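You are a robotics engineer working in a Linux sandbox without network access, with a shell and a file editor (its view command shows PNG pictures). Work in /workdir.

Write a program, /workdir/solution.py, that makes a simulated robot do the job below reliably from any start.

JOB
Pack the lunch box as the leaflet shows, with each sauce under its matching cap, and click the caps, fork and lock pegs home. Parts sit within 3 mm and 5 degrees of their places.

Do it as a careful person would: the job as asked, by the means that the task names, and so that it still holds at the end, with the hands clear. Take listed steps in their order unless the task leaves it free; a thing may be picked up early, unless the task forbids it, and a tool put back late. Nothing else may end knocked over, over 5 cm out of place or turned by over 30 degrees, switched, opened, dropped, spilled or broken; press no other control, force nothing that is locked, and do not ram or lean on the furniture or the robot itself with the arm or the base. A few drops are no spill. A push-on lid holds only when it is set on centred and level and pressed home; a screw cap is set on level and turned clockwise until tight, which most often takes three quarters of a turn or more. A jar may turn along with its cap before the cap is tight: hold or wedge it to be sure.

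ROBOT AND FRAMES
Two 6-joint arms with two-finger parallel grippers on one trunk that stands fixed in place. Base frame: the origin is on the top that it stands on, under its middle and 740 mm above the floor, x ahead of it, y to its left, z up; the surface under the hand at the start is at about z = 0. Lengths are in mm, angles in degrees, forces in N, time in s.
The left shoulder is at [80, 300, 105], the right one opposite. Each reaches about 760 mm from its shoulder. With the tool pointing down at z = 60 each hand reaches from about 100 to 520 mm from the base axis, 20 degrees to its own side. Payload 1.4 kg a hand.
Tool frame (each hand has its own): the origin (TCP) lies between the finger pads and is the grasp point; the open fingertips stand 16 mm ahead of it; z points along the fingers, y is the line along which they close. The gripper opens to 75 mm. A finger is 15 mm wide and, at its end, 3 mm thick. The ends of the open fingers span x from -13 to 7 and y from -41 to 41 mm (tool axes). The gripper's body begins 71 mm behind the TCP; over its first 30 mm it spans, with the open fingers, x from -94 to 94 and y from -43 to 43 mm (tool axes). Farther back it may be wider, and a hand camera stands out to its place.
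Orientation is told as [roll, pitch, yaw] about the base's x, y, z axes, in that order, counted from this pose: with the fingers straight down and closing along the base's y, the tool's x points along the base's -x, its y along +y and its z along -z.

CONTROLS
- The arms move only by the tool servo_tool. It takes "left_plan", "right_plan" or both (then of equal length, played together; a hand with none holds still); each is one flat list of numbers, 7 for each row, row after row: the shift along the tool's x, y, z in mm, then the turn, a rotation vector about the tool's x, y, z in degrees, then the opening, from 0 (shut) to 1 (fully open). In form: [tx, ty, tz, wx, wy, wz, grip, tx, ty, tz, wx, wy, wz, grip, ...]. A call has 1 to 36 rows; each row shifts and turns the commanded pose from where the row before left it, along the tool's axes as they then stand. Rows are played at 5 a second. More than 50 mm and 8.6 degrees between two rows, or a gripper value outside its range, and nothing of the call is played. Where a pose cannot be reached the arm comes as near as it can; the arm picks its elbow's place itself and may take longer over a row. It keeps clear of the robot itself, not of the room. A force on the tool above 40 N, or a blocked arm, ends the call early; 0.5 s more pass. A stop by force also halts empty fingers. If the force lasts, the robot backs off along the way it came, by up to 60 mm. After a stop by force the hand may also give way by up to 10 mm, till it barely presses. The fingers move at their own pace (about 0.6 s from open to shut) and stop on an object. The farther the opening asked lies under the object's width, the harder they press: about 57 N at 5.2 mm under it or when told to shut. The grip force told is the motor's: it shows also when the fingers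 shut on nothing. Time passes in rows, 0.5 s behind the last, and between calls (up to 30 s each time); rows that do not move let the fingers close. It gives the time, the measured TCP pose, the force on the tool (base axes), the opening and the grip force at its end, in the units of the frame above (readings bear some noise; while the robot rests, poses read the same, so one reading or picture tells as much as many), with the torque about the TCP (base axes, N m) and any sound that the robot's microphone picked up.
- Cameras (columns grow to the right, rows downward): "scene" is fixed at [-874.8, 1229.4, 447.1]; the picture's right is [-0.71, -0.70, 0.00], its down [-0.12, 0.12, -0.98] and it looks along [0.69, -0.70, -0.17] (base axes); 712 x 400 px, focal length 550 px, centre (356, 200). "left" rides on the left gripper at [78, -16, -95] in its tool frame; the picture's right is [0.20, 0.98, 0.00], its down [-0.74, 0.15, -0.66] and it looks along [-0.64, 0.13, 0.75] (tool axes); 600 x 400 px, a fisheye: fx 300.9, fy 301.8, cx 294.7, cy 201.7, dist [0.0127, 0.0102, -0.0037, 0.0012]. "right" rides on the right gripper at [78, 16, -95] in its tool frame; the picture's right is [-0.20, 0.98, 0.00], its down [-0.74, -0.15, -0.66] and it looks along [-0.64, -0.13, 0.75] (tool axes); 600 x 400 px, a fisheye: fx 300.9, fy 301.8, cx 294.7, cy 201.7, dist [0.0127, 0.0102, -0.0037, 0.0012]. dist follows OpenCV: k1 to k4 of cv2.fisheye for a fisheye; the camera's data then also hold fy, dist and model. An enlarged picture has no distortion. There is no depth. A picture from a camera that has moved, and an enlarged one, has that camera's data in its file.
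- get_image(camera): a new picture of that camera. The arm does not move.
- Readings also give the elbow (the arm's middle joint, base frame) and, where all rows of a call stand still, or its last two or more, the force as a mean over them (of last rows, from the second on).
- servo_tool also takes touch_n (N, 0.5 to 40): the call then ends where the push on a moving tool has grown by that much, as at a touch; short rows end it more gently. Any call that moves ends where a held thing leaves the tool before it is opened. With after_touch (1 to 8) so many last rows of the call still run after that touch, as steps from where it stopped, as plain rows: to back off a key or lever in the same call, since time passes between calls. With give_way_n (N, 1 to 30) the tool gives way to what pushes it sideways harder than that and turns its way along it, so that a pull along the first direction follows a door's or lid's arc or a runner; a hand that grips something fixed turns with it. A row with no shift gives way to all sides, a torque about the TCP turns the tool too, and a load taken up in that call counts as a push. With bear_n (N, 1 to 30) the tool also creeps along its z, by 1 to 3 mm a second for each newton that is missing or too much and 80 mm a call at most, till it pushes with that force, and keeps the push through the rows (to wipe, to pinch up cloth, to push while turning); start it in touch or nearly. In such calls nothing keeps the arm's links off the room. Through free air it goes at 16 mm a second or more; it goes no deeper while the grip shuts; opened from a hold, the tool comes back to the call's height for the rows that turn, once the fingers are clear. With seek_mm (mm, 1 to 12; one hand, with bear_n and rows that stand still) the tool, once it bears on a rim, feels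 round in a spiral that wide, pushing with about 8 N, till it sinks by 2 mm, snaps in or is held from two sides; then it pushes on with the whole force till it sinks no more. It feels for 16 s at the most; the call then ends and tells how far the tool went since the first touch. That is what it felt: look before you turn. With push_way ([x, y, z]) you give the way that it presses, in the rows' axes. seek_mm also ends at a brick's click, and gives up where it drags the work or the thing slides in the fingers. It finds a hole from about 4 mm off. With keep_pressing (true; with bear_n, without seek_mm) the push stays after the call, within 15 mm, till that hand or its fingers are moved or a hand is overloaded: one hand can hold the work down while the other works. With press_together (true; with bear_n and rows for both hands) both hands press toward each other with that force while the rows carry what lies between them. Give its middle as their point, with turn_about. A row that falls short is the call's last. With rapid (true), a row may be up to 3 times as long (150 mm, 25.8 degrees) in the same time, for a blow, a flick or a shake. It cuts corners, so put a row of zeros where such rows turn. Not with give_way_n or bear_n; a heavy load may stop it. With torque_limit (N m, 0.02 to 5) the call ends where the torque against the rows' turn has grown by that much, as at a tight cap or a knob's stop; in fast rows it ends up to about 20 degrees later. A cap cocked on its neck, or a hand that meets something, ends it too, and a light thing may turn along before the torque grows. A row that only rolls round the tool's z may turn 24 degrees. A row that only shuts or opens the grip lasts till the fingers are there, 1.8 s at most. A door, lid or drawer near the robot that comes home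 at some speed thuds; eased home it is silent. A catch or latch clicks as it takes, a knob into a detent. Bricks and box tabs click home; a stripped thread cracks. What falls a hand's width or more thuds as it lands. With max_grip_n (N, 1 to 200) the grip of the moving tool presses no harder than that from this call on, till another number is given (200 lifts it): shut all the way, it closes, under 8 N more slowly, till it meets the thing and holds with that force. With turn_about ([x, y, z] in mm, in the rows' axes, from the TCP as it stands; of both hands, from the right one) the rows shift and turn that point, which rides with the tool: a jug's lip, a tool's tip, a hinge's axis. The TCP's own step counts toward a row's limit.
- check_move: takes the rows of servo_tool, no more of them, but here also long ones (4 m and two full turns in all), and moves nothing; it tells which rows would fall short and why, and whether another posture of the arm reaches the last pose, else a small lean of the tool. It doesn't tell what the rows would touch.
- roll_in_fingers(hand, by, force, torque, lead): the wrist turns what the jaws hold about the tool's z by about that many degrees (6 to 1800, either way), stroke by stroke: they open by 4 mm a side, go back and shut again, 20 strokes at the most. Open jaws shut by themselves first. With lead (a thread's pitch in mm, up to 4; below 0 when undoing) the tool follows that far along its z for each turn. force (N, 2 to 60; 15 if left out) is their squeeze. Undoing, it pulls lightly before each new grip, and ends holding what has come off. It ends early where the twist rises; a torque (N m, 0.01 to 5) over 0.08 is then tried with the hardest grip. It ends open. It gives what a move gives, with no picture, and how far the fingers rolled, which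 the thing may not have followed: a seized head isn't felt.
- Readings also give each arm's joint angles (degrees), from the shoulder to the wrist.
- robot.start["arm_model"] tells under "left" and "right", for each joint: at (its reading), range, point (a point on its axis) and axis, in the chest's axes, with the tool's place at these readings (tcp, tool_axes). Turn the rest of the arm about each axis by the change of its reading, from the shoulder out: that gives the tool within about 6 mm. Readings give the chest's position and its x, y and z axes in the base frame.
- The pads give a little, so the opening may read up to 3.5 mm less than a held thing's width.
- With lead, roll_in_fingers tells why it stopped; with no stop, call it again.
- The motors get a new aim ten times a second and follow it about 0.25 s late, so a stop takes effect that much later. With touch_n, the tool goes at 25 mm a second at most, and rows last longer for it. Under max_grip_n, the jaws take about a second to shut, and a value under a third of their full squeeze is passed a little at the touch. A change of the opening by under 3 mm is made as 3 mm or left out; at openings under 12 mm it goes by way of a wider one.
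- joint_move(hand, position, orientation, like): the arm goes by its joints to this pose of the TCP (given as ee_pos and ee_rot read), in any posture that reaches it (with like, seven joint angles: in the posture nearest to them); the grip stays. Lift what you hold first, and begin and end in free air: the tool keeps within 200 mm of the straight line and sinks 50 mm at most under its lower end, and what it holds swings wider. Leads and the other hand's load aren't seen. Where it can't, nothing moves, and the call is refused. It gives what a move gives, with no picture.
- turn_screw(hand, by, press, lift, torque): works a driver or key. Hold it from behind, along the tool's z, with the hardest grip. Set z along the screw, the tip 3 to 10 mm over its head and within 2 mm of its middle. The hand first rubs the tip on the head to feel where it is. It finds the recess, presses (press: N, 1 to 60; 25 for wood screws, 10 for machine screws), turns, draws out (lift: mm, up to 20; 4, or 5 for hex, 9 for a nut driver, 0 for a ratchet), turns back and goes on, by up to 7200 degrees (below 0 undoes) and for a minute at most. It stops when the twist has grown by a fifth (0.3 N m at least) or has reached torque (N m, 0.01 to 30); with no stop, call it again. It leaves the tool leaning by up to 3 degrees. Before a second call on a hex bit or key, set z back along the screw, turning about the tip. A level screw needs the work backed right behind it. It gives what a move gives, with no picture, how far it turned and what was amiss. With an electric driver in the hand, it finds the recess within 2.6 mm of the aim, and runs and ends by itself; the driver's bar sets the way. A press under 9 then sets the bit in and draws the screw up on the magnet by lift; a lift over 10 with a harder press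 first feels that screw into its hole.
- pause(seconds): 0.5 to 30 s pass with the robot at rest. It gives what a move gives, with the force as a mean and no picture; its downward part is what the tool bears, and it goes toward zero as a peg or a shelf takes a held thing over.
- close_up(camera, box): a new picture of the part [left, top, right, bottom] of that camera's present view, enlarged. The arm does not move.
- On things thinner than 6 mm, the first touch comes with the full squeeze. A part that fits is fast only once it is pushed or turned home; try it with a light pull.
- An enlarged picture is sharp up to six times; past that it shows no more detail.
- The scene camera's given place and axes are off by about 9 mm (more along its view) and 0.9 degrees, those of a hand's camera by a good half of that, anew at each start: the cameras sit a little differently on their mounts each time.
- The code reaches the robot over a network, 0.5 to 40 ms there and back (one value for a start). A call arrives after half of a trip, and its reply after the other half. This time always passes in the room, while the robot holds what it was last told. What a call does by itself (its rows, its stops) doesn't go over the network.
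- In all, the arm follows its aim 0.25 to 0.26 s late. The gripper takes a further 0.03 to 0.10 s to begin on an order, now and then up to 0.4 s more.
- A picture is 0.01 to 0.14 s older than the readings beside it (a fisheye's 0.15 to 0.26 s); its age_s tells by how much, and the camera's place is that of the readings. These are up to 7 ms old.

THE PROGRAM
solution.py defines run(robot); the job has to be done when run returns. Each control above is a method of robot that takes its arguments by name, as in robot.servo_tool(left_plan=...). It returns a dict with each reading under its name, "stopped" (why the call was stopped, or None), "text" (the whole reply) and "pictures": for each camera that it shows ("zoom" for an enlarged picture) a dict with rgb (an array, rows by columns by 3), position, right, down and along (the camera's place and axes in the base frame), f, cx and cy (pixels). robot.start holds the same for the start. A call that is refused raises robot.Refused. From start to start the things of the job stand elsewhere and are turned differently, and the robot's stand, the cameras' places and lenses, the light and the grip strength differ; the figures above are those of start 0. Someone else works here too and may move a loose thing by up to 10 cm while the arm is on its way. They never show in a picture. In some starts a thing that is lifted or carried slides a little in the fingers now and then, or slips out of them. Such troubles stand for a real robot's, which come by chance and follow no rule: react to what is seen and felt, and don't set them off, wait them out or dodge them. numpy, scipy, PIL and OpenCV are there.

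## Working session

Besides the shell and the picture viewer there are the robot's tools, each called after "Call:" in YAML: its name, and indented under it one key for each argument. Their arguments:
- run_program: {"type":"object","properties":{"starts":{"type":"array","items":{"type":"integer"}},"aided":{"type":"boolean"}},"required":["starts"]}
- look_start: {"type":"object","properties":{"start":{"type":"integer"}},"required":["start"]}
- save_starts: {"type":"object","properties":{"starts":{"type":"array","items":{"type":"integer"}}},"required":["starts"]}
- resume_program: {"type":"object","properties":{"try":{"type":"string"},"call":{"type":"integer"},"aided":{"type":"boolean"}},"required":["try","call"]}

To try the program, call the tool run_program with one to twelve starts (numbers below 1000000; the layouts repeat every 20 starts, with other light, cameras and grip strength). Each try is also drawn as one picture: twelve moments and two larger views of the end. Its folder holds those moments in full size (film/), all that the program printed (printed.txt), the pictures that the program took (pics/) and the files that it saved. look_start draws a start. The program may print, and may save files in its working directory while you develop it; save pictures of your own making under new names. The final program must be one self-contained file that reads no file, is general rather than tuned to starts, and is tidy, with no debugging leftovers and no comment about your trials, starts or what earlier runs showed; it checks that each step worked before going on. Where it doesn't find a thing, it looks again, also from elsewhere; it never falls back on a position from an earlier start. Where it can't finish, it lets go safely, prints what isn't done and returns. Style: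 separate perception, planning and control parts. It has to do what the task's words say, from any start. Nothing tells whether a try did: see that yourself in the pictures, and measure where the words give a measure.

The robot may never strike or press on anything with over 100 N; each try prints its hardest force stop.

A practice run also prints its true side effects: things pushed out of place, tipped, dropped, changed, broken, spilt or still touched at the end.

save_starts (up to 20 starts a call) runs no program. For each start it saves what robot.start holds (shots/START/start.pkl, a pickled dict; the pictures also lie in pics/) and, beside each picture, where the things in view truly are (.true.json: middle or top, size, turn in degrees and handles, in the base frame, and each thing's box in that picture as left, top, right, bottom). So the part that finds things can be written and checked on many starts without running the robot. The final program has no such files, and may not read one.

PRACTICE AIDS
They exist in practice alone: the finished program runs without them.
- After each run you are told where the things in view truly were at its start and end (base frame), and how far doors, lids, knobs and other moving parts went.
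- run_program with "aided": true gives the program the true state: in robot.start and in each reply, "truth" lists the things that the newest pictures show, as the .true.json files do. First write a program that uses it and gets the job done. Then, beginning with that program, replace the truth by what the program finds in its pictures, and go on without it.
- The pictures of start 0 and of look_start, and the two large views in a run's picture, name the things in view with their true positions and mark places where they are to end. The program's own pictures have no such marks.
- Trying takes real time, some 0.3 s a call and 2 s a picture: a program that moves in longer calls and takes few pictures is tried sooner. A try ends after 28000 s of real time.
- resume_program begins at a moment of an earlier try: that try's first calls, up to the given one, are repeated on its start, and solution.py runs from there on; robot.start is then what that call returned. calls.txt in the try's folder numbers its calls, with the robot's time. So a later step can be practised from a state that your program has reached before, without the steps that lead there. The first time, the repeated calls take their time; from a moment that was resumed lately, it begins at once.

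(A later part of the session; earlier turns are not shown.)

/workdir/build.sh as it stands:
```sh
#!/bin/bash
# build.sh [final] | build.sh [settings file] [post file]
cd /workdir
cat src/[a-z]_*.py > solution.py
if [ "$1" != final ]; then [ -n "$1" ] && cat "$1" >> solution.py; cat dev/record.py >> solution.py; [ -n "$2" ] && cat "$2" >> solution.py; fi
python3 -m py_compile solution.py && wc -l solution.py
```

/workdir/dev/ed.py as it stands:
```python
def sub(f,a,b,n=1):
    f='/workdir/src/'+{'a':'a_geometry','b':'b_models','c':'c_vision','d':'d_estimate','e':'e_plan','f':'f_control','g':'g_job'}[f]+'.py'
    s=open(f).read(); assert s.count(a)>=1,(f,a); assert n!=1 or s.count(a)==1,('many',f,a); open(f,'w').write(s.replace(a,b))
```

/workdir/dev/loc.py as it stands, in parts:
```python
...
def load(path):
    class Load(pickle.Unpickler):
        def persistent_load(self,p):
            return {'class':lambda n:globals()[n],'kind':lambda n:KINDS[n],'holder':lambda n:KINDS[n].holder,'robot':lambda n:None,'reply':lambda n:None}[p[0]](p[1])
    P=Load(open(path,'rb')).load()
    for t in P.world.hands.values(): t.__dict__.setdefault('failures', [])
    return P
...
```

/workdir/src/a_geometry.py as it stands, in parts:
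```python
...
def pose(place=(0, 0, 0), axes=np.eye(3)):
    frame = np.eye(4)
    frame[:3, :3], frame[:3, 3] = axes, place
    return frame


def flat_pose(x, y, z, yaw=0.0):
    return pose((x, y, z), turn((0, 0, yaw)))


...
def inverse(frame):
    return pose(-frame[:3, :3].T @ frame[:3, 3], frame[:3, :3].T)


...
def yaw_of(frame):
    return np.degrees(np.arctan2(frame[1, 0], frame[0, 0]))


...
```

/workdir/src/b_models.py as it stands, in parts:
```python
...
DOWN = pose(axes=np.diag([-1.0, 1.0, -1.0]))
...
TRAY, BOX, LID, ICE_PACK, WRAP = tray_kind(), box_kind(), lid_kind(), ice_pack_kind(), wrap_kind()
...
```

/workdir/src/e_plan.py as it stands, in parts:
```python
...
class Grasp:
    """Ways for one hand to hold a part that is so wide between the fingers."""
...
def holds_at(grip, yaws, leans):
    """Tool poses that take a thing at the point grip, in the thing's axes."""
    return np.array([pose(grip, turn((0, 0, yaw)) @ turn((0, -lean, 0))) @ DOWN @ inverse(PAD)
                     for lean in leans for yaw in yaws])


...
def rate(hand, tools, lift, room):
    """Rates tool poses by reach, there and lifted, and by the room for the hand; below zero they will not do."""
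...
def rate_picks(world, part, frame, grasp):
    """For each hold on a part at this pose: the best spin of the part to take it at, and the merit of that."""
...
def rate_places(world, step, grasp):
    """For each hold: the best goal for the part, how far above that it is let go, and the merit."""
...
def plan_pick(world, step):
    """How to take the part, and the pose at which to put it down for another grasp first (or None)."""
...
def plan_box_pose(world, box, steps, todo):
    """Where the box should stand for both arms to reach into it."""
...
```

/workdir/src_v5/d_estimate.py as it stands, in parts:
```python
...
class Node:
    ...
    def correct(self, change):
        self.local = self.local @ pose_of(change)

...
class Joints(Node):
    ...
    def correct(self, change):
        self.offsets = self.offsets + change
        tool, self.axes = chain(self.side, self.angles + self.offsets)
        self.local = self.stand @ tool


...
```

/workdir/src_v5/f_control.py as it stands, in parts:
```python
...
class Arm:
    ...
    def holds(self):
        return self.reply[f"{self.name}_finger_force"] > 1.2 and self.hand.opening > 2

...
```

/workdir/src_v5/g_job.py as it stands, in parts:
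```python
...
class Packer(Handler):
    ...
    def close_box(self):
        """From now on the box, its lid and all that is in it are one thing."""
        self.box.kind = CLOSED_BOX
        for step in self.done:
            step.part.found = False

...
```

```bash
cd /workdir/dev && cat > all.py <<'EOF'
"""all.py layouts... : offline plans for whole layouts (numbers >= 20 are random ones)"""
from v import *
from loc import load
def truth(s):
    ts={}
    for f in glob.glob(f'/workdir/shots/{s}/**/*.true.json',recursive=True):
        j=json.load(open(f))
        for t in (j if isinstance(j,list) else j.get('things',[])):
            if 'centre' in t: ts[t['name']]=flat_pose(*t['centre'][:2],0,t['yaw'])
    return ts['lunch box'],ts['ice pack'],ts['lunch box lid']
def build(s,seed=0):
    P=load('/workdir/runs/038_start19/ck50.pkl');w=P.world;rng=np.random.default_rng(s+1000*seed)
    b0,l0,r0=truth(19)
    if s<20: b,l,r=truth(s)
    else:
        y=rng.uniform(-100,100)
        b=flat_pose(rng.uniform(260,380),y,0,rng.uniform(0,360));l=flat_pose(rng.uniform(355,430),y+rng.uniform(345,365),0,rng.uniform(-94,-85));r=flat_pose(rng.uniform(285,370),y-rng.uniform(245,265),0,rng.uniform(-102,-72))
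    L,R=l@inverse(l0),r@inverse(r0)
    for t in w.things:
        if t is P.box: t.local=b@inverse(b0)@t.pose
        else: t.local=(L if t.pose[1,3]>0 else R)@t.pose
    w.holders=[(sh,(L if f[1,3]>0 else R)@f) for sh,f in w.holders]
    if seed or s>=20:
        for h in w.hands.values(): h.joints.correct(rng.normal(0,1,6)*(0.5,0.7,0.7,2.5,2.5,3)-h.joints.offsets)
    return P
def lean(t): return f"{yaw_of(t @ DOWN):.0f}/{np.degrees(np.arcsin(-t[2, 0])):.0f}"
def plan(P,low=0.45):
    w=P.world;t0=time.time();goal=plan_box_pose(w,P.box,P.steps,P.todo);out=[f"box {goal[0,3]:.0f},{goal[1,3]:.0f},{yaw_of(goal):.0f} ({time.time()-t0:.0f}s)"]
    P.box.local=goal;worst=9
    for i,step in enumerate(P.steps):
        part=step.part
        for n in range(4):
            try: gr,spot=plan_pick(w,step)
            except Stuck: out.append(f'{i}:STUCK');break
            a=rate_picks(w,part,part.pose,gr)[1][0];b=rate_places(w,step,gr)[2][0] if spot is None else rate_picks(w,part,spot,gr)[1][0]
            if min(a,b)<low or spot is not None: out.append(f"{i}:{a:.1f},{b:.1f}[{gr.hand.name[0]}{lean(part.pose@gr.holds[0])}]"+(f"->{spot[0,3]:.0f},{spot[1,3]:.0f}" if spot is not None else ''))
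            if spot is None: break
            part.local=spot;part.handled=True
        part.parent,part.local,part.handled=step.host,step.seat,True;P.done.append(step)
        if step.kind is LID: P.close_box()
    return ' '.join(out)
if __name__=='__main__':
    seed=int(os.environ.get('SEED',0))
    for s in eval(sys.argv[1]): print(s,plan(build(s,seed)),flush=True)
EOF
(OMP_NUM_THREADS=1 python3 all.py "[3,19,0,1,2,4,5,6,7,8]" > /tmp/a1.txt 2>&1 & OMP_NUM_THREADS=1 python3 all.py "range(9,19)" > /tmp/a2.txt 2>&1; wait); cat /tmp/a1.txt /tmp/a2.txt
```

```text
3 box 250,-40,180 (1s) 12:0.3,1.4[r-81/-35]->254,-338
19 box 210,-60,150 (1s) 4:1.1,0.9[l15/-0]->306,26 12:0.7,1.4[r86/-35]->358,-364
0 box 210,0,165 (1s)
1 box 210,-20,165 (1s)
2 box 210,-20,60 (1s)
4 box 210,-20,135 (1s)
5 box 210,-20,165 (1s)
6 box 230,60,-150 (1s) 12:1.3,0.4[r89/12]
7 box 190,40,180 (1s)
8 box 210,0,165 (1s)
9 box 210,0,45 (1s)
10 box 210,0,45 (1s)
11 box 230,-60,165 (1s)
12 box 210,-60,150 (1s)
13 box 210,-20,90 (1s)
14 box 210,0,165 (1s)
15 box 230,20,180 (1s)
16 box 230,20,135 (1s)
17 box 210,-80,135 (1s)
18 box 210,40,45 (2s)
```

```bash
cd /workdir/dev && cat > al2.py <<'EOF'
from all import *
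for s in (3,19,2,12):
    P=build(s);w=P.world
    P.box.local=plan_box_pose(w,P.box,P.steps,P.todo)
    for i,step in enumerate(P.steps):
        part=step.part
        if i in (4,5,6,10,12):
            leans=(-30,-24,-18,-12,-6,0,6,12,18)
            for yaw in ((0,180) if i==12 else (0,)):
                g=Grasp(w.hands[step.hand],holds_at(step.grip,(yaw,),leans),step.width)
                a=rate_picks(w,part,part.pose,g)[1];b=rate_places(w,step,g)[2]
                if i==12 or a.min()<0.5: print(s,i,part.name,yaw,' '.join(f'{l}:{x:.1f}/{y:.1f}' for l,x,y in zip(leans,a,b)))
        part.parent,part.local,part.handled=step.host,step.seat,True;P.done.append(step)
        if step.kind is LID: P.close_box()
EOF
OMP_NUM_THREADS=1 python3 al2.py
```

```text
3 4 ketchup pot 0 -30:0.3/0.0 -24:0.5/0.0 -18:0.6/0.3 -12:0.7/0.8 -6:0.9/0.9 0:1.1/0.6 6:0.9/0.2 12:0.6/0.2 18:0.3/0.9
3 6 mayo pot 0 -30:0.4/0.0 -24:0.5/-0.1 -18:0.6/-0.0 -12:0.7/-0.0 -6:0.9/0.3 0:1.1/0.7 6:0.8/1.0 12:0.4/1.1 18:0.2/1.2
3 12 fork 0 -30:0.3/0.3 -24:0.3/0.3 -18:0.1/0.3 -12:-0.2/0.4 -6:-0.6/0.2 0:-0.9/-0.1 6:-1.2/-0.4 12:-1.4/-0.7 18:-1.6/-1.1
3 12 fork 180 -30:-1.5/-2.2 -24:-1.4/-1.6 -18:-1.3/-1.0 -12:-1.2/-0.4 -6:-1.2/0.1 0:-1.4/0.5 6:-1.5/0.5 12:-1.7/0.4 18:-1.9/0.3
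19 4 ketchup pot 0 -30:0.2/0.0 -24:0.4/0.0 -18:0.6/0.0 -12:0.7/0.1 -6:0.9/0.2 0:1.1/-0.0 6:1.0/-0.3 12:0.6/0.2 18:0.2/0.9
19 6 mayo pot 0 -30:0.2/-0.1 -24:0.3/-0.1 -18:0.4/-0.3 -12:0.6/-0.2 -6:0.8/-0.1 0:0.8/0.5 6:0.4/1.1 12:0.1/1.1 18:-0.3/1.2
19 12 fork 0 -30:0.3/0.3 -24:0.2/0.3 -18:0.1/0.3 -12:-0.0/0.4 -6:-0.1/0.5 0:-0.1/0.6 6:-0.1/0.5 12:-0.1/0.4 18:-0.0/0.3
19 12 fork 180 -30:0.6/0.2 -24:0.4/0.3 -18:0.3/0.3 -12:0.2/0.4 -6:0.1/0.5 0:-0.0/0.6 6:-0.1/0.5 12:-0.1/0.4 18:-0.1/0.3
2 12 fork 0 -30:1.0/-3.5 -24:0.9/-2.5 -18:0.8/-1.6 -12:0.7/-0.8 -6:0.6/0.0 0:0.6/0.5 6:0.5/0.5 12:0.5/0.4 18:0.6/0.3
2 12 fork 180 -30:0.8/-6.1 -24:1.0/-6.1 -18:0.9/-6.1 -12:0.8/-6.1 -6:0.7/-6.1 0:0.6/-6.2 6:0.6/-6.2 12:0.6/-6.3 18:0.6/-6.3
12 12 fork 0 -30:0.8/0.3 -24:1.1/0.3 -18:1.2/0.3 -12:1.3/0.4 -6:1.4/0.5 0:1.4/0.6 6:1.1/0.5 12:0.8/0.4 18:0.6/0.3
12 12 fork 180 -30:-0.6/0.2 -24:-0.7/0.3 -18:-0.7/0.3 -12:-0.8/0.4 -6:-0.8/0.5 0:-0.8/0.6 6:-0.8/0.5 12:-0.7/0.4 18:-1.0/0.3
```

```bash
cd /workdir/dev && cat > e1.py <<'EOF'
from ed import sub
sub('e','''            if not step.part.found or step.part.handled:
                picks[:] = BEST''','''            if not step.part.found or step.part.handled or picks.max() < FAIR:  # its grasp is still open
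                picks[:] = BEST''')
sub('e','''UNFIT, POOREST, BEST = -9.0, -0.7, 1.44  # merits: of what cannot be done, of the least worth trying, of the best''',
'''# Merits: of what cannot be done, of the least worth trying, of what will do without more ado, and of the best.
UNFIT, POOREST, FAIR, BEST = -9.0, -0.7, 0.3, 1.44''')
sub('e','rate(grasp.hand, tools, 70, 6) > 0.3)','rate(grasp.hand, tools, 70, 6) > FAIR)')
sub('e','if merits.max() > 0.3:','if merits.max() > FAIR:')
EOF
python3 e1.py; (OMP_NUM_THREADS=1 python3 all.py "[3,19]+list(range(20,34))" > /tmp/a1.txt 2>&1 & OMP_NUM_THREADS=1 python3 all.py "range(34,50)" > /tmp/a2.txt 2>&1; wait); cat /tmp/a1.txt /tmp/a2.txt
```

```text
3 box 210,-40,-165 (1s) 12:0.3,1.4[r-81/-35]->280,-364
19 box 210,-60,-165 (1s) 2:1.0,0.4[l-86/-6] 12:0.7,1.4[r86/-35]->358,-416 13:1.4,0.4[l30/19]
20 box 190,-60,60 (1s) 12:-0.1,1.4[r-81/-35]->254,-390
21 box 230,20,180 (1s) 12:0.8,0.4[r-73/-6]
22 box 210,-40,120 (1s)
23 box 210,20,135 (1s) 12:0.4,0.5[r100/-0]
24 box 210,-60,135 (1s)
25 box 210,-60,120 (1s)
26 box 230,-20,120 (1s) 12:0.7,0.4[r95/-6]
27 box 210,40,135 (1s) 12:1.0,0.4[r87/-6]
28 box 210,40,-135 (1s) 10:0.5,0.4[l25/7]
29 box 210,-60,180 (1s) 10:1.1,0.4[l-53/6] 12:0.4,0.4[r79/-6] 13:1.4,0.8[l22/19]->358,-52
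30 box 210,-60,60 (1s) 12:0.5,1.4[r90/-20]->332,-286
31 box 230,60,-150 (1s) 12:0.5,0.5[r107/-35]->358,156
32 box 210,-80,135 (1s)
33 box 210,-20,45 (1s)
34 box 190,-80,105 (1s)
35 box 210,0,75 (1s)
36 box 210,-40,60 (1s)
37 box 210,60,135 (1s) 12:1.4,0.4[r84/-6]
38 box 210,-40,-150 (1s) 12:1.3,0.4[r91/6]
39 box 230,0,180 (1s) 12:-0.1,1.4[r-74/-35]->280,-286
40 box 210,40,45 (1s)
41 box 230,80,-150 (1s) 12:1.2,0.9[r88/18]->384,52
42 box 210,40,-150 (1s) 12:1.3,0.4[r82/6]
43 box 210,20,120 (1s)
44 box 210,-60,150 (1s) 12:0.7,1.4[r-82/-35]->306,-364
45 box 210,-20,165 (1s)
46 box 190,40,180 (1s) 12:0.9,0.4[r-87/-6]
47 box 210,20,165 (1s) 12:0.7,0.5[r93/12]->358,26
48 box 210,-60,150 (1s)
49 box 210,-60,120 (1s)
```

```bash
cd /workdir && echo VERBOSE=0 > dev/r.py && ./build.sh dev/r.py
```

```text
2463 solution.py
```

Call:
run_program:
  starts: [3,19]
  aided: true

```text
start 3: the program ran to its end; ended at 1222 s after 742 calls; force stops 0; side effects: none; picture: runs/041_start3/film.png
truly, at the start (base frame, mm): lunch box middle [302.0, -72.0, 33.0], turned -100.0 degrees; ice pack middle [372.0, 279.0, 12.0], turned -89.0 degrees; rolled lettuce wrap middle [302.0, 278.0, 20.0], turned -89.0 degrees; long divider middle [242.0, 264.0, 30.0], turned -89.0 degrees; short divider middle [245.0, 129.0, 30.0], turned -89.0 degrees; ketchup pot middle [187.0, 258.0, 26.0], turned -89.0 degrees; mustard pot middle [189.0, 188.0, 26.0], turned -89.0 degrees; mayo pot middle [185.0, 328.0, 26.0], turned -89.0 degrees; lunch box lid middle [290.0, -325.0, 20.0], turned -81.0 degrees; red pot cap middle [252.0, -477.0, 10.0], turned -81.0 degrees; yellow pot cap middle [387.0, -456.0, 10.0], turned -81.0 degrees; white pot cap middle [320.0,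 -467.0, 10.0], turned -81.0 degrees; lunch fork middle [167.0, -335.0, 17.0], turned -81.0 degrees; lock peg middle [375.0, 132.0, 19.0], turned -89.0 degrees; lock peg middle [310.0, 131.0, 19.0], turned -89.0 degrees; first lunch tray middle [281.0, 225.0, 9.0], turned -89.0 degrees
truly, at the end (base frame, mm): lunch box middle [205.0, -59.0, 33.0], turned 151.0 degrees; lunch box lid middle [206.0, -60.0, 76.0], turned 151.0 degrees; lunch fork middle [219.0, -19.0, 81.0], turned 151.0 degrees; lock peg middle [248.0, 18.0, 71.0], turned -179.0 degrees; lock peg middle [162.0, -136.0, 71.0], turned -166.0 degrees; second lunch tray middle [277.0, -365.0, 7.0], turned -81.0 degrees; first lunch tray middle [281.0, 225.0, 9.0], turned -89.0 degrees; green napkin middle [221.0, 507.0, 17.0], its own corners [[302.0, 569.0, 1.0], [246.0, 468.0, 1.0], [228.0, 361.0, 0.0], [110.0, 589.0, 1.0]], 40% lying open; lunch box leaflet middle [563.0, -43.0, 133.0], turned -87.0 degrees
missing [] box [306.2 -73.3] -100@42
@363 Trying again: stopped in row 24 (right hand): the held thing left the tool; the commanded pose is now the measured one
found red cap@372 [337 -354 21] 1 true [334 -351 21] 0
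found fork@621 [281 -419 10] 0 true [278 -415 10] 0
The lunch box is packed.

start 19: the program ran to its end; ended at 1229 s after 709 calls; force stops 0; side effects: none; picture: runs/041_start19/film.png
truly, at the start (base frame, mm): lunch box middle [282.0, -96.0, 33.0], turned -90.0 degrees; ice pack middle [362.0, 277.0, 12.0], turned -86.0 degrees; rolled lettuce wrap middle [292.0, 273.0, 20.0], turned -86.0 degrees; long divider middle [233.0, 257.0, 30.0], turned -86.0 degrees; short divider middle [241.0, 123.0, 30.0], turned -86.0 degrees; ketchup pot middle [178.0, 249.0, 26.0], turned -86.0 degrees; mustard pot middle [183.0, 179.0, 26.0], turned -86.0 degrees; mayo pot middle [174.0, 318.0, 26.0], turned -86.0 degrees; mini shaker middle [185.0, 109.0, 29.0], turned -86.0 degrees; lunch box lid middle [317.0, -327.0, 20.0], turned -94.0 degrees; red pot cap middle [246.0, -467.0, 10.0], turned -94.0 degrees; yellow pot cap middle [381.0, -477.0, 10.0], turned -94.0 degrees; white pot cap middle [313.0, -472.0, 10.0], turned -94.0 degrees; lunch fork middle [194.0, -309.0, 17.0], turned -94.0 degrees; lock peg middle [371.0, 131.0, 19.0], turned -86.0 degrees; lock peg middle [306.0, 127.0, 19.0], turned -86.0 degrees
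truly, at the end (base frame, mm): lunch box middle [210.0, -63.0, 33.0], turned -164.0 degrees; lunch box lid middle [210.0, -63.0, 76.0], turned -164.0 degrees; lunch fork middle [191.0, -25.0, 81.0], turned -164.0 degrees; lock peg middle [234.0, -148.0, 71.0], turned -132.0 degrees; lock peg middle [186.0, 21.0, 71.0], turned -115.0 degrees; second lunch tray middle [294.0, -363.0, 7.0], turned -94.0 degrees; first lunch tray middle [273.0, 220.0, 9.0], turned -86.0 degrees; green napkin middle [221.0, 508.0, 17.0], its own corners [[302.0, 569.0, 1.0], [246.0, 468.0, 1.0], [229.0, 361.0, 0.0], [110.0, 589.0, 1.0]], 40% lying open
missing [] box [279.6 -94.7] -90@50
@511 Trying again: stopped in row 6 (right hand): the held thing left the tool; the commanded pose is now the measured one
found lid@520 [320 -325 20] 0 true [320 -325 20] 0
found fork@570 [308 -337 9] 1 true [308 -337 10] 0
The lunch box is packed.
```

```bash
cd /workdir; python3 dev/sc.py 041; for s in 3 19; do grep -v "^  see" runs/041_start$s/trace.txt | tail -42 | cut -c1-150; done
```

```text
041_start19 ice(-1,0,0|0,0) wrap(2,0,0|0,0) long(0,0,0|0,0) short(0,1,0|-1,0) ketchup(0,0,0|0,0) mustard(0,0,0|0,0) mayo(0,0,0|0,0) shaker(1,0,0|0,0) lid(0,0,0|0,0) redC(0,0,0|0,0) yellowC(0,0,0|0,0) whiteC(0,0,0|0,0) fork(0,0,0|0,0) peg+(0,0,0|0,0) peg-(0,1,0|0,1)
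041_start3 ice(0,-1,0|0,0) wrap(-2,0,0|0,0) long(-1,0,0|0,0) short(0,0,0|0,0) ketchup(-1,0,0|0,0) mustard(-1,-1,0|0,0) mayo(0,-1,0|0,0) lid(-1,0,0|0,0) redC(-1,0,0|0,0) yellowC(-1,-1,0|0,0) whiteC(0,-1,0|0,0) fork(-1,0,0|0,0) shaker(-1,-1,0|0,0) peg+(0,0,0|0,2) peg-(0,0,0|0,0)
  press@516 14 z 66.0 F [0.5, -0.8, 13.8] snap
  set@519 white cap True 0.96/106 [0.2 -0.2 0.6] CLICK
[10@519] shaker@529 left 0.92/143 yaw -105 lean 18 roll -0 w 20.0 F 10.3
  down@549 [-0.1 -0.0 0.9 0.1 0.1 -0.1] F [-0.8, 0.4, 0.8] 
  set@554 shaker True 0.94/65 [0.5 0.3 0.3] 
  set@555 wrap True 0.87/219 [2.4 0.4 0.3] 
  set@556 long divider True 0.98/261 [0.2 1.2 0.3] 
  set@559 short divider True 0.98/130 [0.5 -0.6 1.0] 
  set@560 red cap True 0.86/96 [0.7 -0.4 2.0] CLICK
  set@561 yellow cap True 0.95/102 [0.9 -1.2 1.5] CLICK
  set@562 white cap True 0.84/104 [0.6 1.0 0.5] CLICK
  set@563 shaker True 0.75/98 [0.4 0.4 0.3] 
[11@563] lid@574 right 0.97/758 yaw -81 lean -6 roll -0 w 14.4 F 41.6
  down@587 [-0.5 0.8 0.3 -0.0 0.1 -0.1] F [0.9, 0.4, 2.6] 
  set@592 lid True 0.99/521 [0.7 0.3 0.1] 
[12@592] fork@601 right 0.98/254 yaw -82 lean -35 roll -0 w 11.2 F 27.3 -> [280 -416 4] tilt 0 yaw 75 lean -35 roll 0
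[12@615]   locate@617 1 m 374 n 1 [280 -418 13] 4
  locate@621 3 m 1108 n 3 [281 -419 10] 0
found fork@621 [281 -419 10] 0 true [278 -415 10] 0
fork@631 right 0.98/270 yaw 75 lean -1 roll -1 w 11.2 F 26.7
  down@641 [0.7 -0.4 -0.7 -0.2 0.0 0.2] F [-0.7, -0.2, 2.8] 
  set@646 fork True 0.95/299 [0.3 0.1 0.6] 
  press@654 8 z 102.0 F [-0.2, -0.9, 9.2] 
  press@655 14 z 101.7 F [0.5, -0.1, 14.7] 
  press@656 20 z 100.0 F [0.1, 0.0, 20.4] snap
  set@659 fork True 0.76/249 [1.5 -1.0 7.7] CLICK
[13@659] lock peg@670 left 0.97/56 yaw 30 lean 18 roll 0 w 16.4 F 48.5
  down@693 [0.1 -0.1 6.9 0.5 0.6 -0.2] F [0.0, -1.4, 4.8] 
  press@694 8 z 94.6 F [0.0, -0.4, 6.7] 
  press@695 14 z 91.3 F [-0.2, -0.2, 14.1] 
  press@696 20 z 86.8 F [0.5, -1.9, 19.2] snap
  set@701 lock peg True 1.00/58 [0.8 0.3 0.7] CLICK
[14@701] lock peg@709 left 1.00/58 yaw 30 lean 12 roll 1 w 16.4 F 47.1
  down@730 [0.6 0.6 7.0 0.3 0.5 -0.0] F [1.1, 0.0, 6.3] 
  press@731 8 z 95.6 F [-0.9, 0.2, 7.8] 
  press@732 14 z 93.9 F [0.6, 0.1, 13.4] 
  press@733 20 z 89.3 F [0.0, -0.7, 17.3] snap
  set@738 lock peg True 1.00/59 [0.0 0.3 0.4] CLICK
  set@739 fork True 0.74/239 [1.4 -1.4 2.6] CLICK
  set@740 lock peg True 1.00/51 [1.1 0.9 0.8] CLICK
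  set@741 lock peg True 1.00/59 [0.0 0.6 0.7] CLICK
wall 1157 cpu 53 {'servo_tool': 939, 'get_image': 167}
  set@491 shaker True 0.96/59 [0.3 -0.2 0.3] 
  set@492 wrap True 0.84/157 [1.2 0.3 0.7] 
  set@493 long divider True 0.85/231 [0.3 1.2 0.1] 
  set@496 short divider True 0.93/116 [0.7 0.2 1.1] 
  set@497 red cap True 1.00/90 [0.2 -1.3 0.5] CLICK
  set@498 yellow cap True 1.00/95 [0.9 -2.2 1.4] CLICK
  set@499 white cap True 0.91/105 [0.4 0.0 3.1] CLICK
  set@500 shaker True 0.73/96 [0.5 0.2 0.1] 
[11@500] lid@509 right 0.91/675 yaw 86 lean 0 roll -0 w 14.7 F 43.6
TROUBLE@511 stopped in row 6 (right hand): the held thing left the tool; the commanded pose is now the measured one
[11@514]   locate@516 1 m 985 n 1 [320 -325 20] 0
  locate@520 3 m 2559 n 3 [320 -325 20] 0
found lid@520 [320 -325 20] 0 true [320 -325 20] 0
lid@528 right 0.95/703 yaw 86 lean -0 roll -0 w 14.7 F 45.1
  down@538 [0.4 -0.5 0.8 -0.2 -0.0 -0.2] F [1.5, -0.3, 1.9] 
  set@543 lid True 0.99/494 [0.6 0.6 0.2] 
[12@543] fork@552 right 0.86/304 yaw 86 lean -35 roll 0 w 11.3 F 26.0 -> [306 -338 4] tilt 0 yaw -105 lean -35 roll 0
[12@564]   locate@566 1 m 308 n 1 [308 -337 10] 0
  locate@570 3 m 1095 n 3 [308 -337 9] 1
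found fork@570 [308 -337 9] 1 true [308 -337 10] 0
fork@580 right 0.79/247 yaw -105 lean -0 roll -1 w 11.1 F 29.0
  down@597 [-0.1 0.2 3.3 -0.7 0.7 -0.0] F [1.7, 1.1, 3.8] 
  set@602 fork True 0.95/300 [0.7 2.7 1.5] 
  press@610 8 z 102.2 F [0.5, 0.2, 8.2] 
  press@611 14 z 101.7 F [0.3, 1.0, 15.4] 
  press@612 20 z 100.0 F [-0.7, 0.5, 20.0] snap
  set@615 fork True 0.92/233 [0.5 0.2 0.9] CLICK
[13@615] lock peg@624 left 1.00/60 yaw -15 lean 17 roll 0 w 16.9 F 42.4
  down@659 [-0.6 -0.0 7.4 0.8 0.1 0.3] F [0.7, -1.4, 3.5] 
  press@660 8 z 94.4 F [0.1, -0.4, 6.9] 
  press@661 14 z 87.5 F [-0.3, -0.2, 13.3] snap
  set@666 lock peg True 1.00/60 [0.6 0.8 0.2] CLICK
[14@666] lock peg@677 left 1.00/59 yaw -30 lean 7 roll 0 w 16.5 F 44.7
  down@693 [-0.2 -0.3 5.4 0.0 0.0 -0.0] F [0.4, -0.1, 7.4] 
  press@694 8 z 94.2 F [0.0, -0.5, 8.6] 
  press@695 14 z 92.4 F [-1.0, 0.2, 13.6] 
  press@696 20 z 88.4 F [-0.9, -0.4, 16.6] snap
  set@701 lock peg True 1.00/58 [1.5 1.3 0.8] CLICK
  set@702 fork True 0.80/262 [0.5 1.2 1.3] CLICK
  set@705 lock peg True 0.95/54 [0.2 0.2 0.2] CLICK
  set@708 lock peg True 0.96/58 [1.8 1.4 0.7] CLICK
wall 1176 cpu 87 {'servo_tool': 920, 'get_image': 172}
```

```bash
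cd /workdir && rm -rf src_v5 && cp -r src src_v5; tail -n1 runs/03[78]*/trace.txt
```

```text
==> runs/037_start14/trace.txt <==
wall 1745 cpu 54 {'servo_tool': 1478, 'get_image': 212}

==> runs/037_start15/trace.txt <==
wall 1590 cpu 47 {'servo_tool': 1354, 'get_image': 187}

==> runs/037_start16/trace.txt <==
wall 1777 cpu 45 {'servo_tool': 1517, 'get_image': 214}

==> runs/038_start17/trace.txt <==
wall 1245 cpu 45 {'servo_tool': 1030, 'get_image': 170}

==> runs/038_start18/trace.txt <==
wall 1277 cpu 64 {'servo_tool': 1045, 'get_image': 169}

==> runs/038_start19/trace.txt <==
[4@226] wall 513 cpu 51 {'servo_tool': 393, 'get_image': 68}
```

Call:
run_program:
  starts: [20,21,22,24,25,26]
  aided: true

```text
start 20: the program ran to its end; ended at 1112 s after 683 calls; force stops 0; side effects: none; picture: runs/042_start20/film.png
truly, at the start (base frame, mm): lunch box middle [342.0, 25.0, 33.0], turned 97.0 degrees; ice pack middle [410.0, 371.0, 12.0], turned -88.0 degrees; rolled lettuce wrap middle [340.0, 368.0, 20.0], turned -88.0 degrees; long divider middle [281.0, 354.0, 30.0], turned -88.0 degrees; short divider middle [285.0, 219.0, 30.0], turned -88.0 degrees; ketchup pot middle [226.0, 347.0, 26.0], turned -88.0 degrees; mustard pot middle [228.0, 277.0, 26.0], turned -88.0 degrees; mayo pot middle [223.0, 417.0, 26.0], turned -88.0 degrees; mini shaker middle [229.0, 207.0, 29.0], turned -88.0 degrees; lunch box lid middle [359.0, -229.0, 20.0], turned -92.0 degrees; red pot cap middle [294.0, -372.0, 10.0], turned -92.0 degrees; yellow pot cap middle [430.0, -376.0, 10.0], turned -92.0 degrees; white pot cap middle [362.0, -374.0, 10.0], turned -92.0 degrees; lunch fork middle [236.0, -216.0, 17.0], turned -92.0 degrees;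 lock peg middle [415.0, 224.0, 19.0], turned -88.0 degrees; lock peg middle [350.0, 221.0, 19.0], turned -88.0 degrees
truly, at the end (base frame, mm): lunch box middle [219.0, 0.0, 33.0], turned 165.0 degrees; lunch box lid middle [219.0, 0.0, 76.0], turned 165.0 degrees; lunch fork middle [223.0, 43.0, 81.0], turned 165.0 degrees; lock peg middle [242.0, 85.0, 71.0], turned 136.0 degrees; lock peg middle [196.0, -85.0, 71.0], turned -73.0 degrees; first lunch tray middle [320.0, 315.0, 9.0], turned -88.0 degrees; second lunch tray middle [338.0, -266.0, 7.0], turned -92.0 degrees; green napkin middle [271.0, 607.0, 17.0], its own corners [[352.0, 669.0, 1.0], [296.0, 568.0, 1.0], [278.0, 461.0, 1.0], [160.0, 689.0, 1.0]], 40% lying open; lunch box leaflet middle [605.0, 53.0, 133.0], turned -89.0 degrees
missing [] box [336.8 24.9] 97@48
@450 Trying again: the white cap does not go in
The lunch box is packed.

start 21: the program ran to its end; ended at 1100 s after 678 calls; force stops 0; side effects: none; picture: runs/042_start21/film.png
truly, at the start (base frame, mm): lunch box middle [381.0, 51.0, 33.0], turned -82.0 degrees; ice pack middle [417.0, 387.0, 12.0], turned -90.0 degrees; rolled lettuce wrap middle [347.0, 387.0, 20.0], turned -90.0 degrees; long divider middle [287.0, 375.0, 31.0], turned -90.0 degrees; short divider middle [287.0, 240.0, 30.0], turned -90.0 degrees; ketchup pot middle [232.0, 370.0, 26.0], turned -90.0 degrees; mustard pot middle [232.0, 300.0, 26.0], turned -90.0 degrees; mayo pot middle [232.0, 440.0, 27.0], turned -90.0 degrees; mini shaker middle [230.0, 230.0, 29.0], turned -90.0 degrees; lunch box lid middle [354.0, -250.0, 20.0], turned -96.0 degrees; red pot cap middle [278.0, -388.0, 10.0], turned -96.0 degrees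; yellow pot cap middle [413.0, -402.0, 10.0], turned -96.0 degrees; white pot cap middle [345.0, -395.0, 10.0], turned -96.0 degrees; lunch fork middle [231.0, -228.0, 17.0], turned -96.0 degrees; lock peg middle [417.0, 240.0, 19.0], turned -90.0 degrees; lock peg middle [352.0, 240.0, 19.0], turned -90.0 degrees
truly, at the end (base frame, mm): lunch box middle [244.0, -7.0, 33.0], turned -180.0 degrees; lunch box lid middle [244.0, -7.0, 76.0], turned -180.0 degrees; lunch fork middle [236.0, 35.0, 81.0], turned -179.0 degrees; lock peg middle [245.0, -95.0, 71.0], turned 152.0 degrees; lock peg middle [243.0, 81.0, 71.0], turned 62.0 degrees; first lunch tray middle [325.0, 335.0, 9.0], turned -90.0 degrees; second lunch tray middle [330.0, -286.0, 7.0], turned -96.0 degrees; green napkin middle [271.0, 607.0, 17.0], its own corners [[352.0, 669.0, 1.0], [296.0, 568.0, 1.0], [279.0, 461.0, 0.0], [160.0, 689.0, 1.0]], 40% lying open; lunch box leaflet middle [605.0, 45.0, 133.0], turned -90.0 degrees
missing [] box [368.9 53.0] -82@40
@157 Trying again: the long divider does not go in
@396 Trying again: the yellow cap does not go in
The lunch box is packed.

start 22: the program ran to its end; ended at 1171 s after 764 calls; force stops 0; side effects: none; picture: runs/042_start22/film.png
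truly, at the start (base frame, mm): lunch box middle [336.0, 5.0, 33.0], turned -4.0 degrees; ice pack middle [414.0, 372.0, 12.0], turned -89.0 degrees; rolled lettuce wrap middle [344.0, 371.0, 20.0], turned -89.0 degrees; long divider middle [284.0, 358.0, 30.0], turned -89.0 degrees; short divider middle [286.0, 224.0, 30.0], turned -89.0 degrees; ketchup pot middle [229.0, 353.0, 26.0], turned -89.0 degrees; mustard pot middle [230.0, 283.0, 26.0], turned -89.0 degrees; mayo pot middle [228.0, 423.0, 26.0], turned -89.0 degrees; mini shaker middle [229.0, 213.0, 29.0], turned -89.0 degrees; lunch box lid middle [326.0, -248.0, 20.0], turned -76.0 degrees; red pot cap middle [300.0, -403.0, 10.0], turned -76.0 degrees; yellow pot cap middle [433.0, -371.0, 10.0], turned -76.0 degrees; white pot cap middle [367.0, -387.0, 10.0], turned -76.0 degrees; lunch fork middle [203.0, -268.0, 17.0], turned -76.0 degrees; lock peg middle [416.0, 225.0, 19.0], turned -89.0 degrees; lock peg middle [351.0, 224.0, 19.0], turned -89.0 degrees
truly, at the end (base frame, mm): lunch box middle [213.0, -21.0, 33.0], turned 44.0 degrees; lunch box lid middle [213.0, -22.0, 76.0], turned 44.0 degrees; lunch fork middle [248.0, -46.0, 81.0], turned 45.0 degrees; lock peg middle [151.0, 41.0, 71.0], turned 121.0 degrees; lock peg middle [274.0, -84.0, 71.0], turned 133.0 degrees; first lunch tray middle [323.0, 319.0, 9.0], turned -89.0 degrees; second lunch tray middle [315.0, -290.0, 7.0], turned -76.0 degrees; green napkin middle [271.0, 607.0, 17.0], its own corners [[352.0, 669.0, 1.0], [296.0, 568.0, 1.0], [279.0, 461.0, 0.0], [160.0, 689.0, 1.0]], 40% lying open; lunch box leaflet middle [592.0, 82.0, 133.0], turned -89.0 degrees
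missing [] box [333.9 6.4] -3@40
@206 Trying again: the short divider does not go in
@221 Trying again: the short divider does not go in
@246 Trying again: the short divider does not go in
@262 Trying again: the short divider does not go in
The lunch box is packed.

start 24: the program ran to its end; ended at 1165 s after 749 calls; force stops 0; side effects: none; picture: runs/042_start24/film.png
truly, at the start (base frame, mm): lunch box middle [254.0, 19.0, 33.0], turned 108.0 degrees; ice pack middle [427.0, 372.0, 12.0], turned -89.0 degrees; rolled lettuce wrap middle [357.0, 371.0, 20.0], turned -89.0 degrees; long divider middle [297.0, 358.0, 30.0], turned -89.0 degrees; short divider middle [298.0, 223.0, 30.0], turned -89.0 degrees; ketchup pot middle [242.0, 353.0, 26.0], turned -89.0 degrees; mustard pot middle [243.0, 283.0, 26.0], turned -89.0 degrees; mayo pot middle [241.0, 423.0, 26.0], turned -89.0 degrees; mini shaker middle [241.0, 213.0, 29.0], turned -89.0 degrees; lunch box lid middle [345.0, -245.0, 20.0], turned -78.0 degrees; red pot cap middle [316.0, -400.0, 10.0], turned -78.0 degrees; yellow pot cap middle [449.0, -371.0, 10.0], turned -78.0 degrees; white pot cap middle [383.0, -385.0, 10.0], turned -78.0 degrees; lunch fork middle [222.0, -263.0, 17.0], turned -78.0 degrees; lock peg middle [428.0, 225.0, 19.0], turned -89.0 degrees; lock peg middle [363.0, 224.0, 19.0], turned -89.0 degrees
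truly, at the end (base frame, mm): lunch box middle [198.0, -39.0, 33.0], turned 105.0 degrees; lunch box lid middle [198.0, -40.0, 76.0], turned 105.0 degrees; lunch fork middle [237.0, -21.0, 81.0], turned 104.0 degrees; lock peg middle [283.0, -17.0, 71.0], turned 136.0 degrees; lock peg middle [113.0, -62.0, 71.0], turned 17.0 degrees; second lunch tray middle [333.0, -286.0, 7.0], turned -78.0 degrees; first lunch tray middle [335.0, 319.0, 9.0], turned -89.0 degrees; green napkin middle [271.0, 607.0, 17.0], its own corners [[352.0, 669.0, 1.0], [296.0, 568.0, 1.0], [278.0, 461.0, 0.0], [160.0, 689.0, 1.0]], 40% lying open; lunch box leaflet middle [622.0, 113.0, 133.0], turned -90.0 degrees
missing [] box [244.8 19.0] 108@42
@101 Trying again: the ice pack does not go in
@130 Trying again: the ice pack does not go in
@155 Trying again: the ice pack does not go in
The lunch box is packed.

start 25: the program ran to its end; ended at 1093 s after 674 calls; force stops 0; side effects: none; picture: runs/042_start25/film.png
truly, at the start (base frame, mm): lunch box middle [318.0, 4.0, 33.0], turned -89.0 degrees; ice pack middle [419.0, 385.0, 12.0], turned -86.0 degrees; rolled lettuce wrap middle [349.0, 380.0, 20.0], turned -86.0 degrees; long divider middle [290.0, 364.0, 30.0], turned -86.0 degrees; short divider middle [299.0, 229.0, 30.0], turned -86.0 degrees; ketchup pot middle [236.0, 355.0, 26.0], turned -86.0 degrees; mustard pot middle [240.0, 286.0, 26.0], turned -86.0 degrees; mayo pot middle [231.0, 425.0, 26.0], turned -86.0 degrees; mini shaker middle [243.0, 216.0, 29.0], turned -86.0 degrees; lunch box lid middle [338.0, -246.0, 20.0], turned -83.0 degrees; red pot cap middle [294.0, -397.0, 10.0], turned -83.0 degrees; yellow pot cap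 middle [429.0, -381.0, 10.0], turned -83.0 degrees; white pot cap middle [361.0, -389.0, 10.0], turned -83.0 degrees; lunch fork middle [214.0, -251.0, 17.0], turned -83.0 degrees; lock peg middle [429.0, 238.0, 19.0], turned -86.0 degrees; lock peg middle [364.0, 234.0, 19.0], turned -86.0 degrees
truly, at the end (base frame, mm): lunch box middle [203.0, -20.0, 33.0], turned 166.0 degrees; lunch box lid middle [202.0, -20.0, 76.0], turned 166.0 degrees; lunch fork middle [204.0, 22.0, 81.0], turned 166.0 degrees; lock peg middle [182.0, -106.0, 71.0], turned -85.0 degrees; lock peg middle [223.0, 65.0, 71.0], turned -176.0 degrees; second lunch tray middle [322.0, -286.0, 7.0], turned -83.0 degrees; first lunch tray middle [331.0, 327.0, 9.0], turned -86.0 degrees; green napkin middle [271.0, 607.0, 17.0], its own corners [[352.0, 669.0, 1.0], [296.0, 568.0, 1.0], [278.0, 461.0, 0.0], [160.0, 689.0, 1.0]], 40% lying open; lunch box leaflet middle [605.0, 91.0, 133.0], turned -90.0 degrees
missing [] box [326.6 0.1] -89@45
@156 Trying again: the long divider does not go in
The lunch box is packed.

start 26: the program ran to its end; ended at 1114 s after 720 calls; force stops 0; side effects: none; picture: runs/042_start26/film.png
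truly, at the start (base frame, mm): lunch box middle [307.0, 95.0, 33.0], turned 177.0 degrees; ice pack middle [417.0, 437.0, 12.0], turned -90.0 degrees; rolled lettuce wrap middle [347.0, 437.0, 20.0], turned -90.0 degrees; long divider middle [287.0, 425.0, 31.0], turned -90.0 degrees; short divider middle [287.0, 290.0, 30.0], turned -90.0 degrees; ketchup pot middle [232.0, 420.0, 26.0], turned -90.0 degrees; mustard pot middle [232.0, 350.0, 26.0], turned -90.0 degrees; mayo pot middle [232.0, 490.0, 27.0], turned -90.0 degrees; mini shaker middle [230.0, 280.0, 29.0], turned -90.0 degrees; lunch box lid middle [364.0, -171.0, 20.0], turned -91.0 degrees; red pot cap middle [300.0, -315.0, 10.0], turned -91.0 degrees; yellow pot cap middle [436.0, -318.0, 10.0], turned -91.0 degrees; white pot cap middle [368.0, -316.0, 10.0], turned -91.0 degrees; lunch fork middle [240.0, -159.0, 17.0], turned -91.0 degrees; lock peg middle [417.0, 290.0, 19.0], turned -90.0 degrees; lock peg middle [352.0, 290.0, 19.0], turned -90.0 degrees
truly, at the end (base frame, mm): lunch box middle [212.0, 78.0, 33.0], turned 136.0 degrees; lunch box lid middle [212.0, 78.0, 76.0], turned 136.0 degrees; lunch fork middle [236.0, 113.0, 81.0], turned 136.0 degrees; lock peg middle [273.0, 141.0, 71.0], turned -59.0 degrees; lock peg middle [151.0, 15.0, 71.0], turned 136.0 degrees; first lunch tray middle [325.0, 385.0, 10.0], turned -90.0 degrees; second lunch tray middle [343.0, -209.0, 7.0], turned -91.0 degrees; green napkin middle [271.0, 657.0, 17.0], its own corners [[352.0, 719.0, 1.0], [296.0, 618.0, 1.0], [279.0, 511.0, 0.0], [160.0, 739.0, 1.0]], 40% lying open; lunch box leaflet middle [619.0, 97.0, 133.0], turned -89.0 degrees
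missing [] box [304.1 95.2] 176@48
The lunch box is packed.
```

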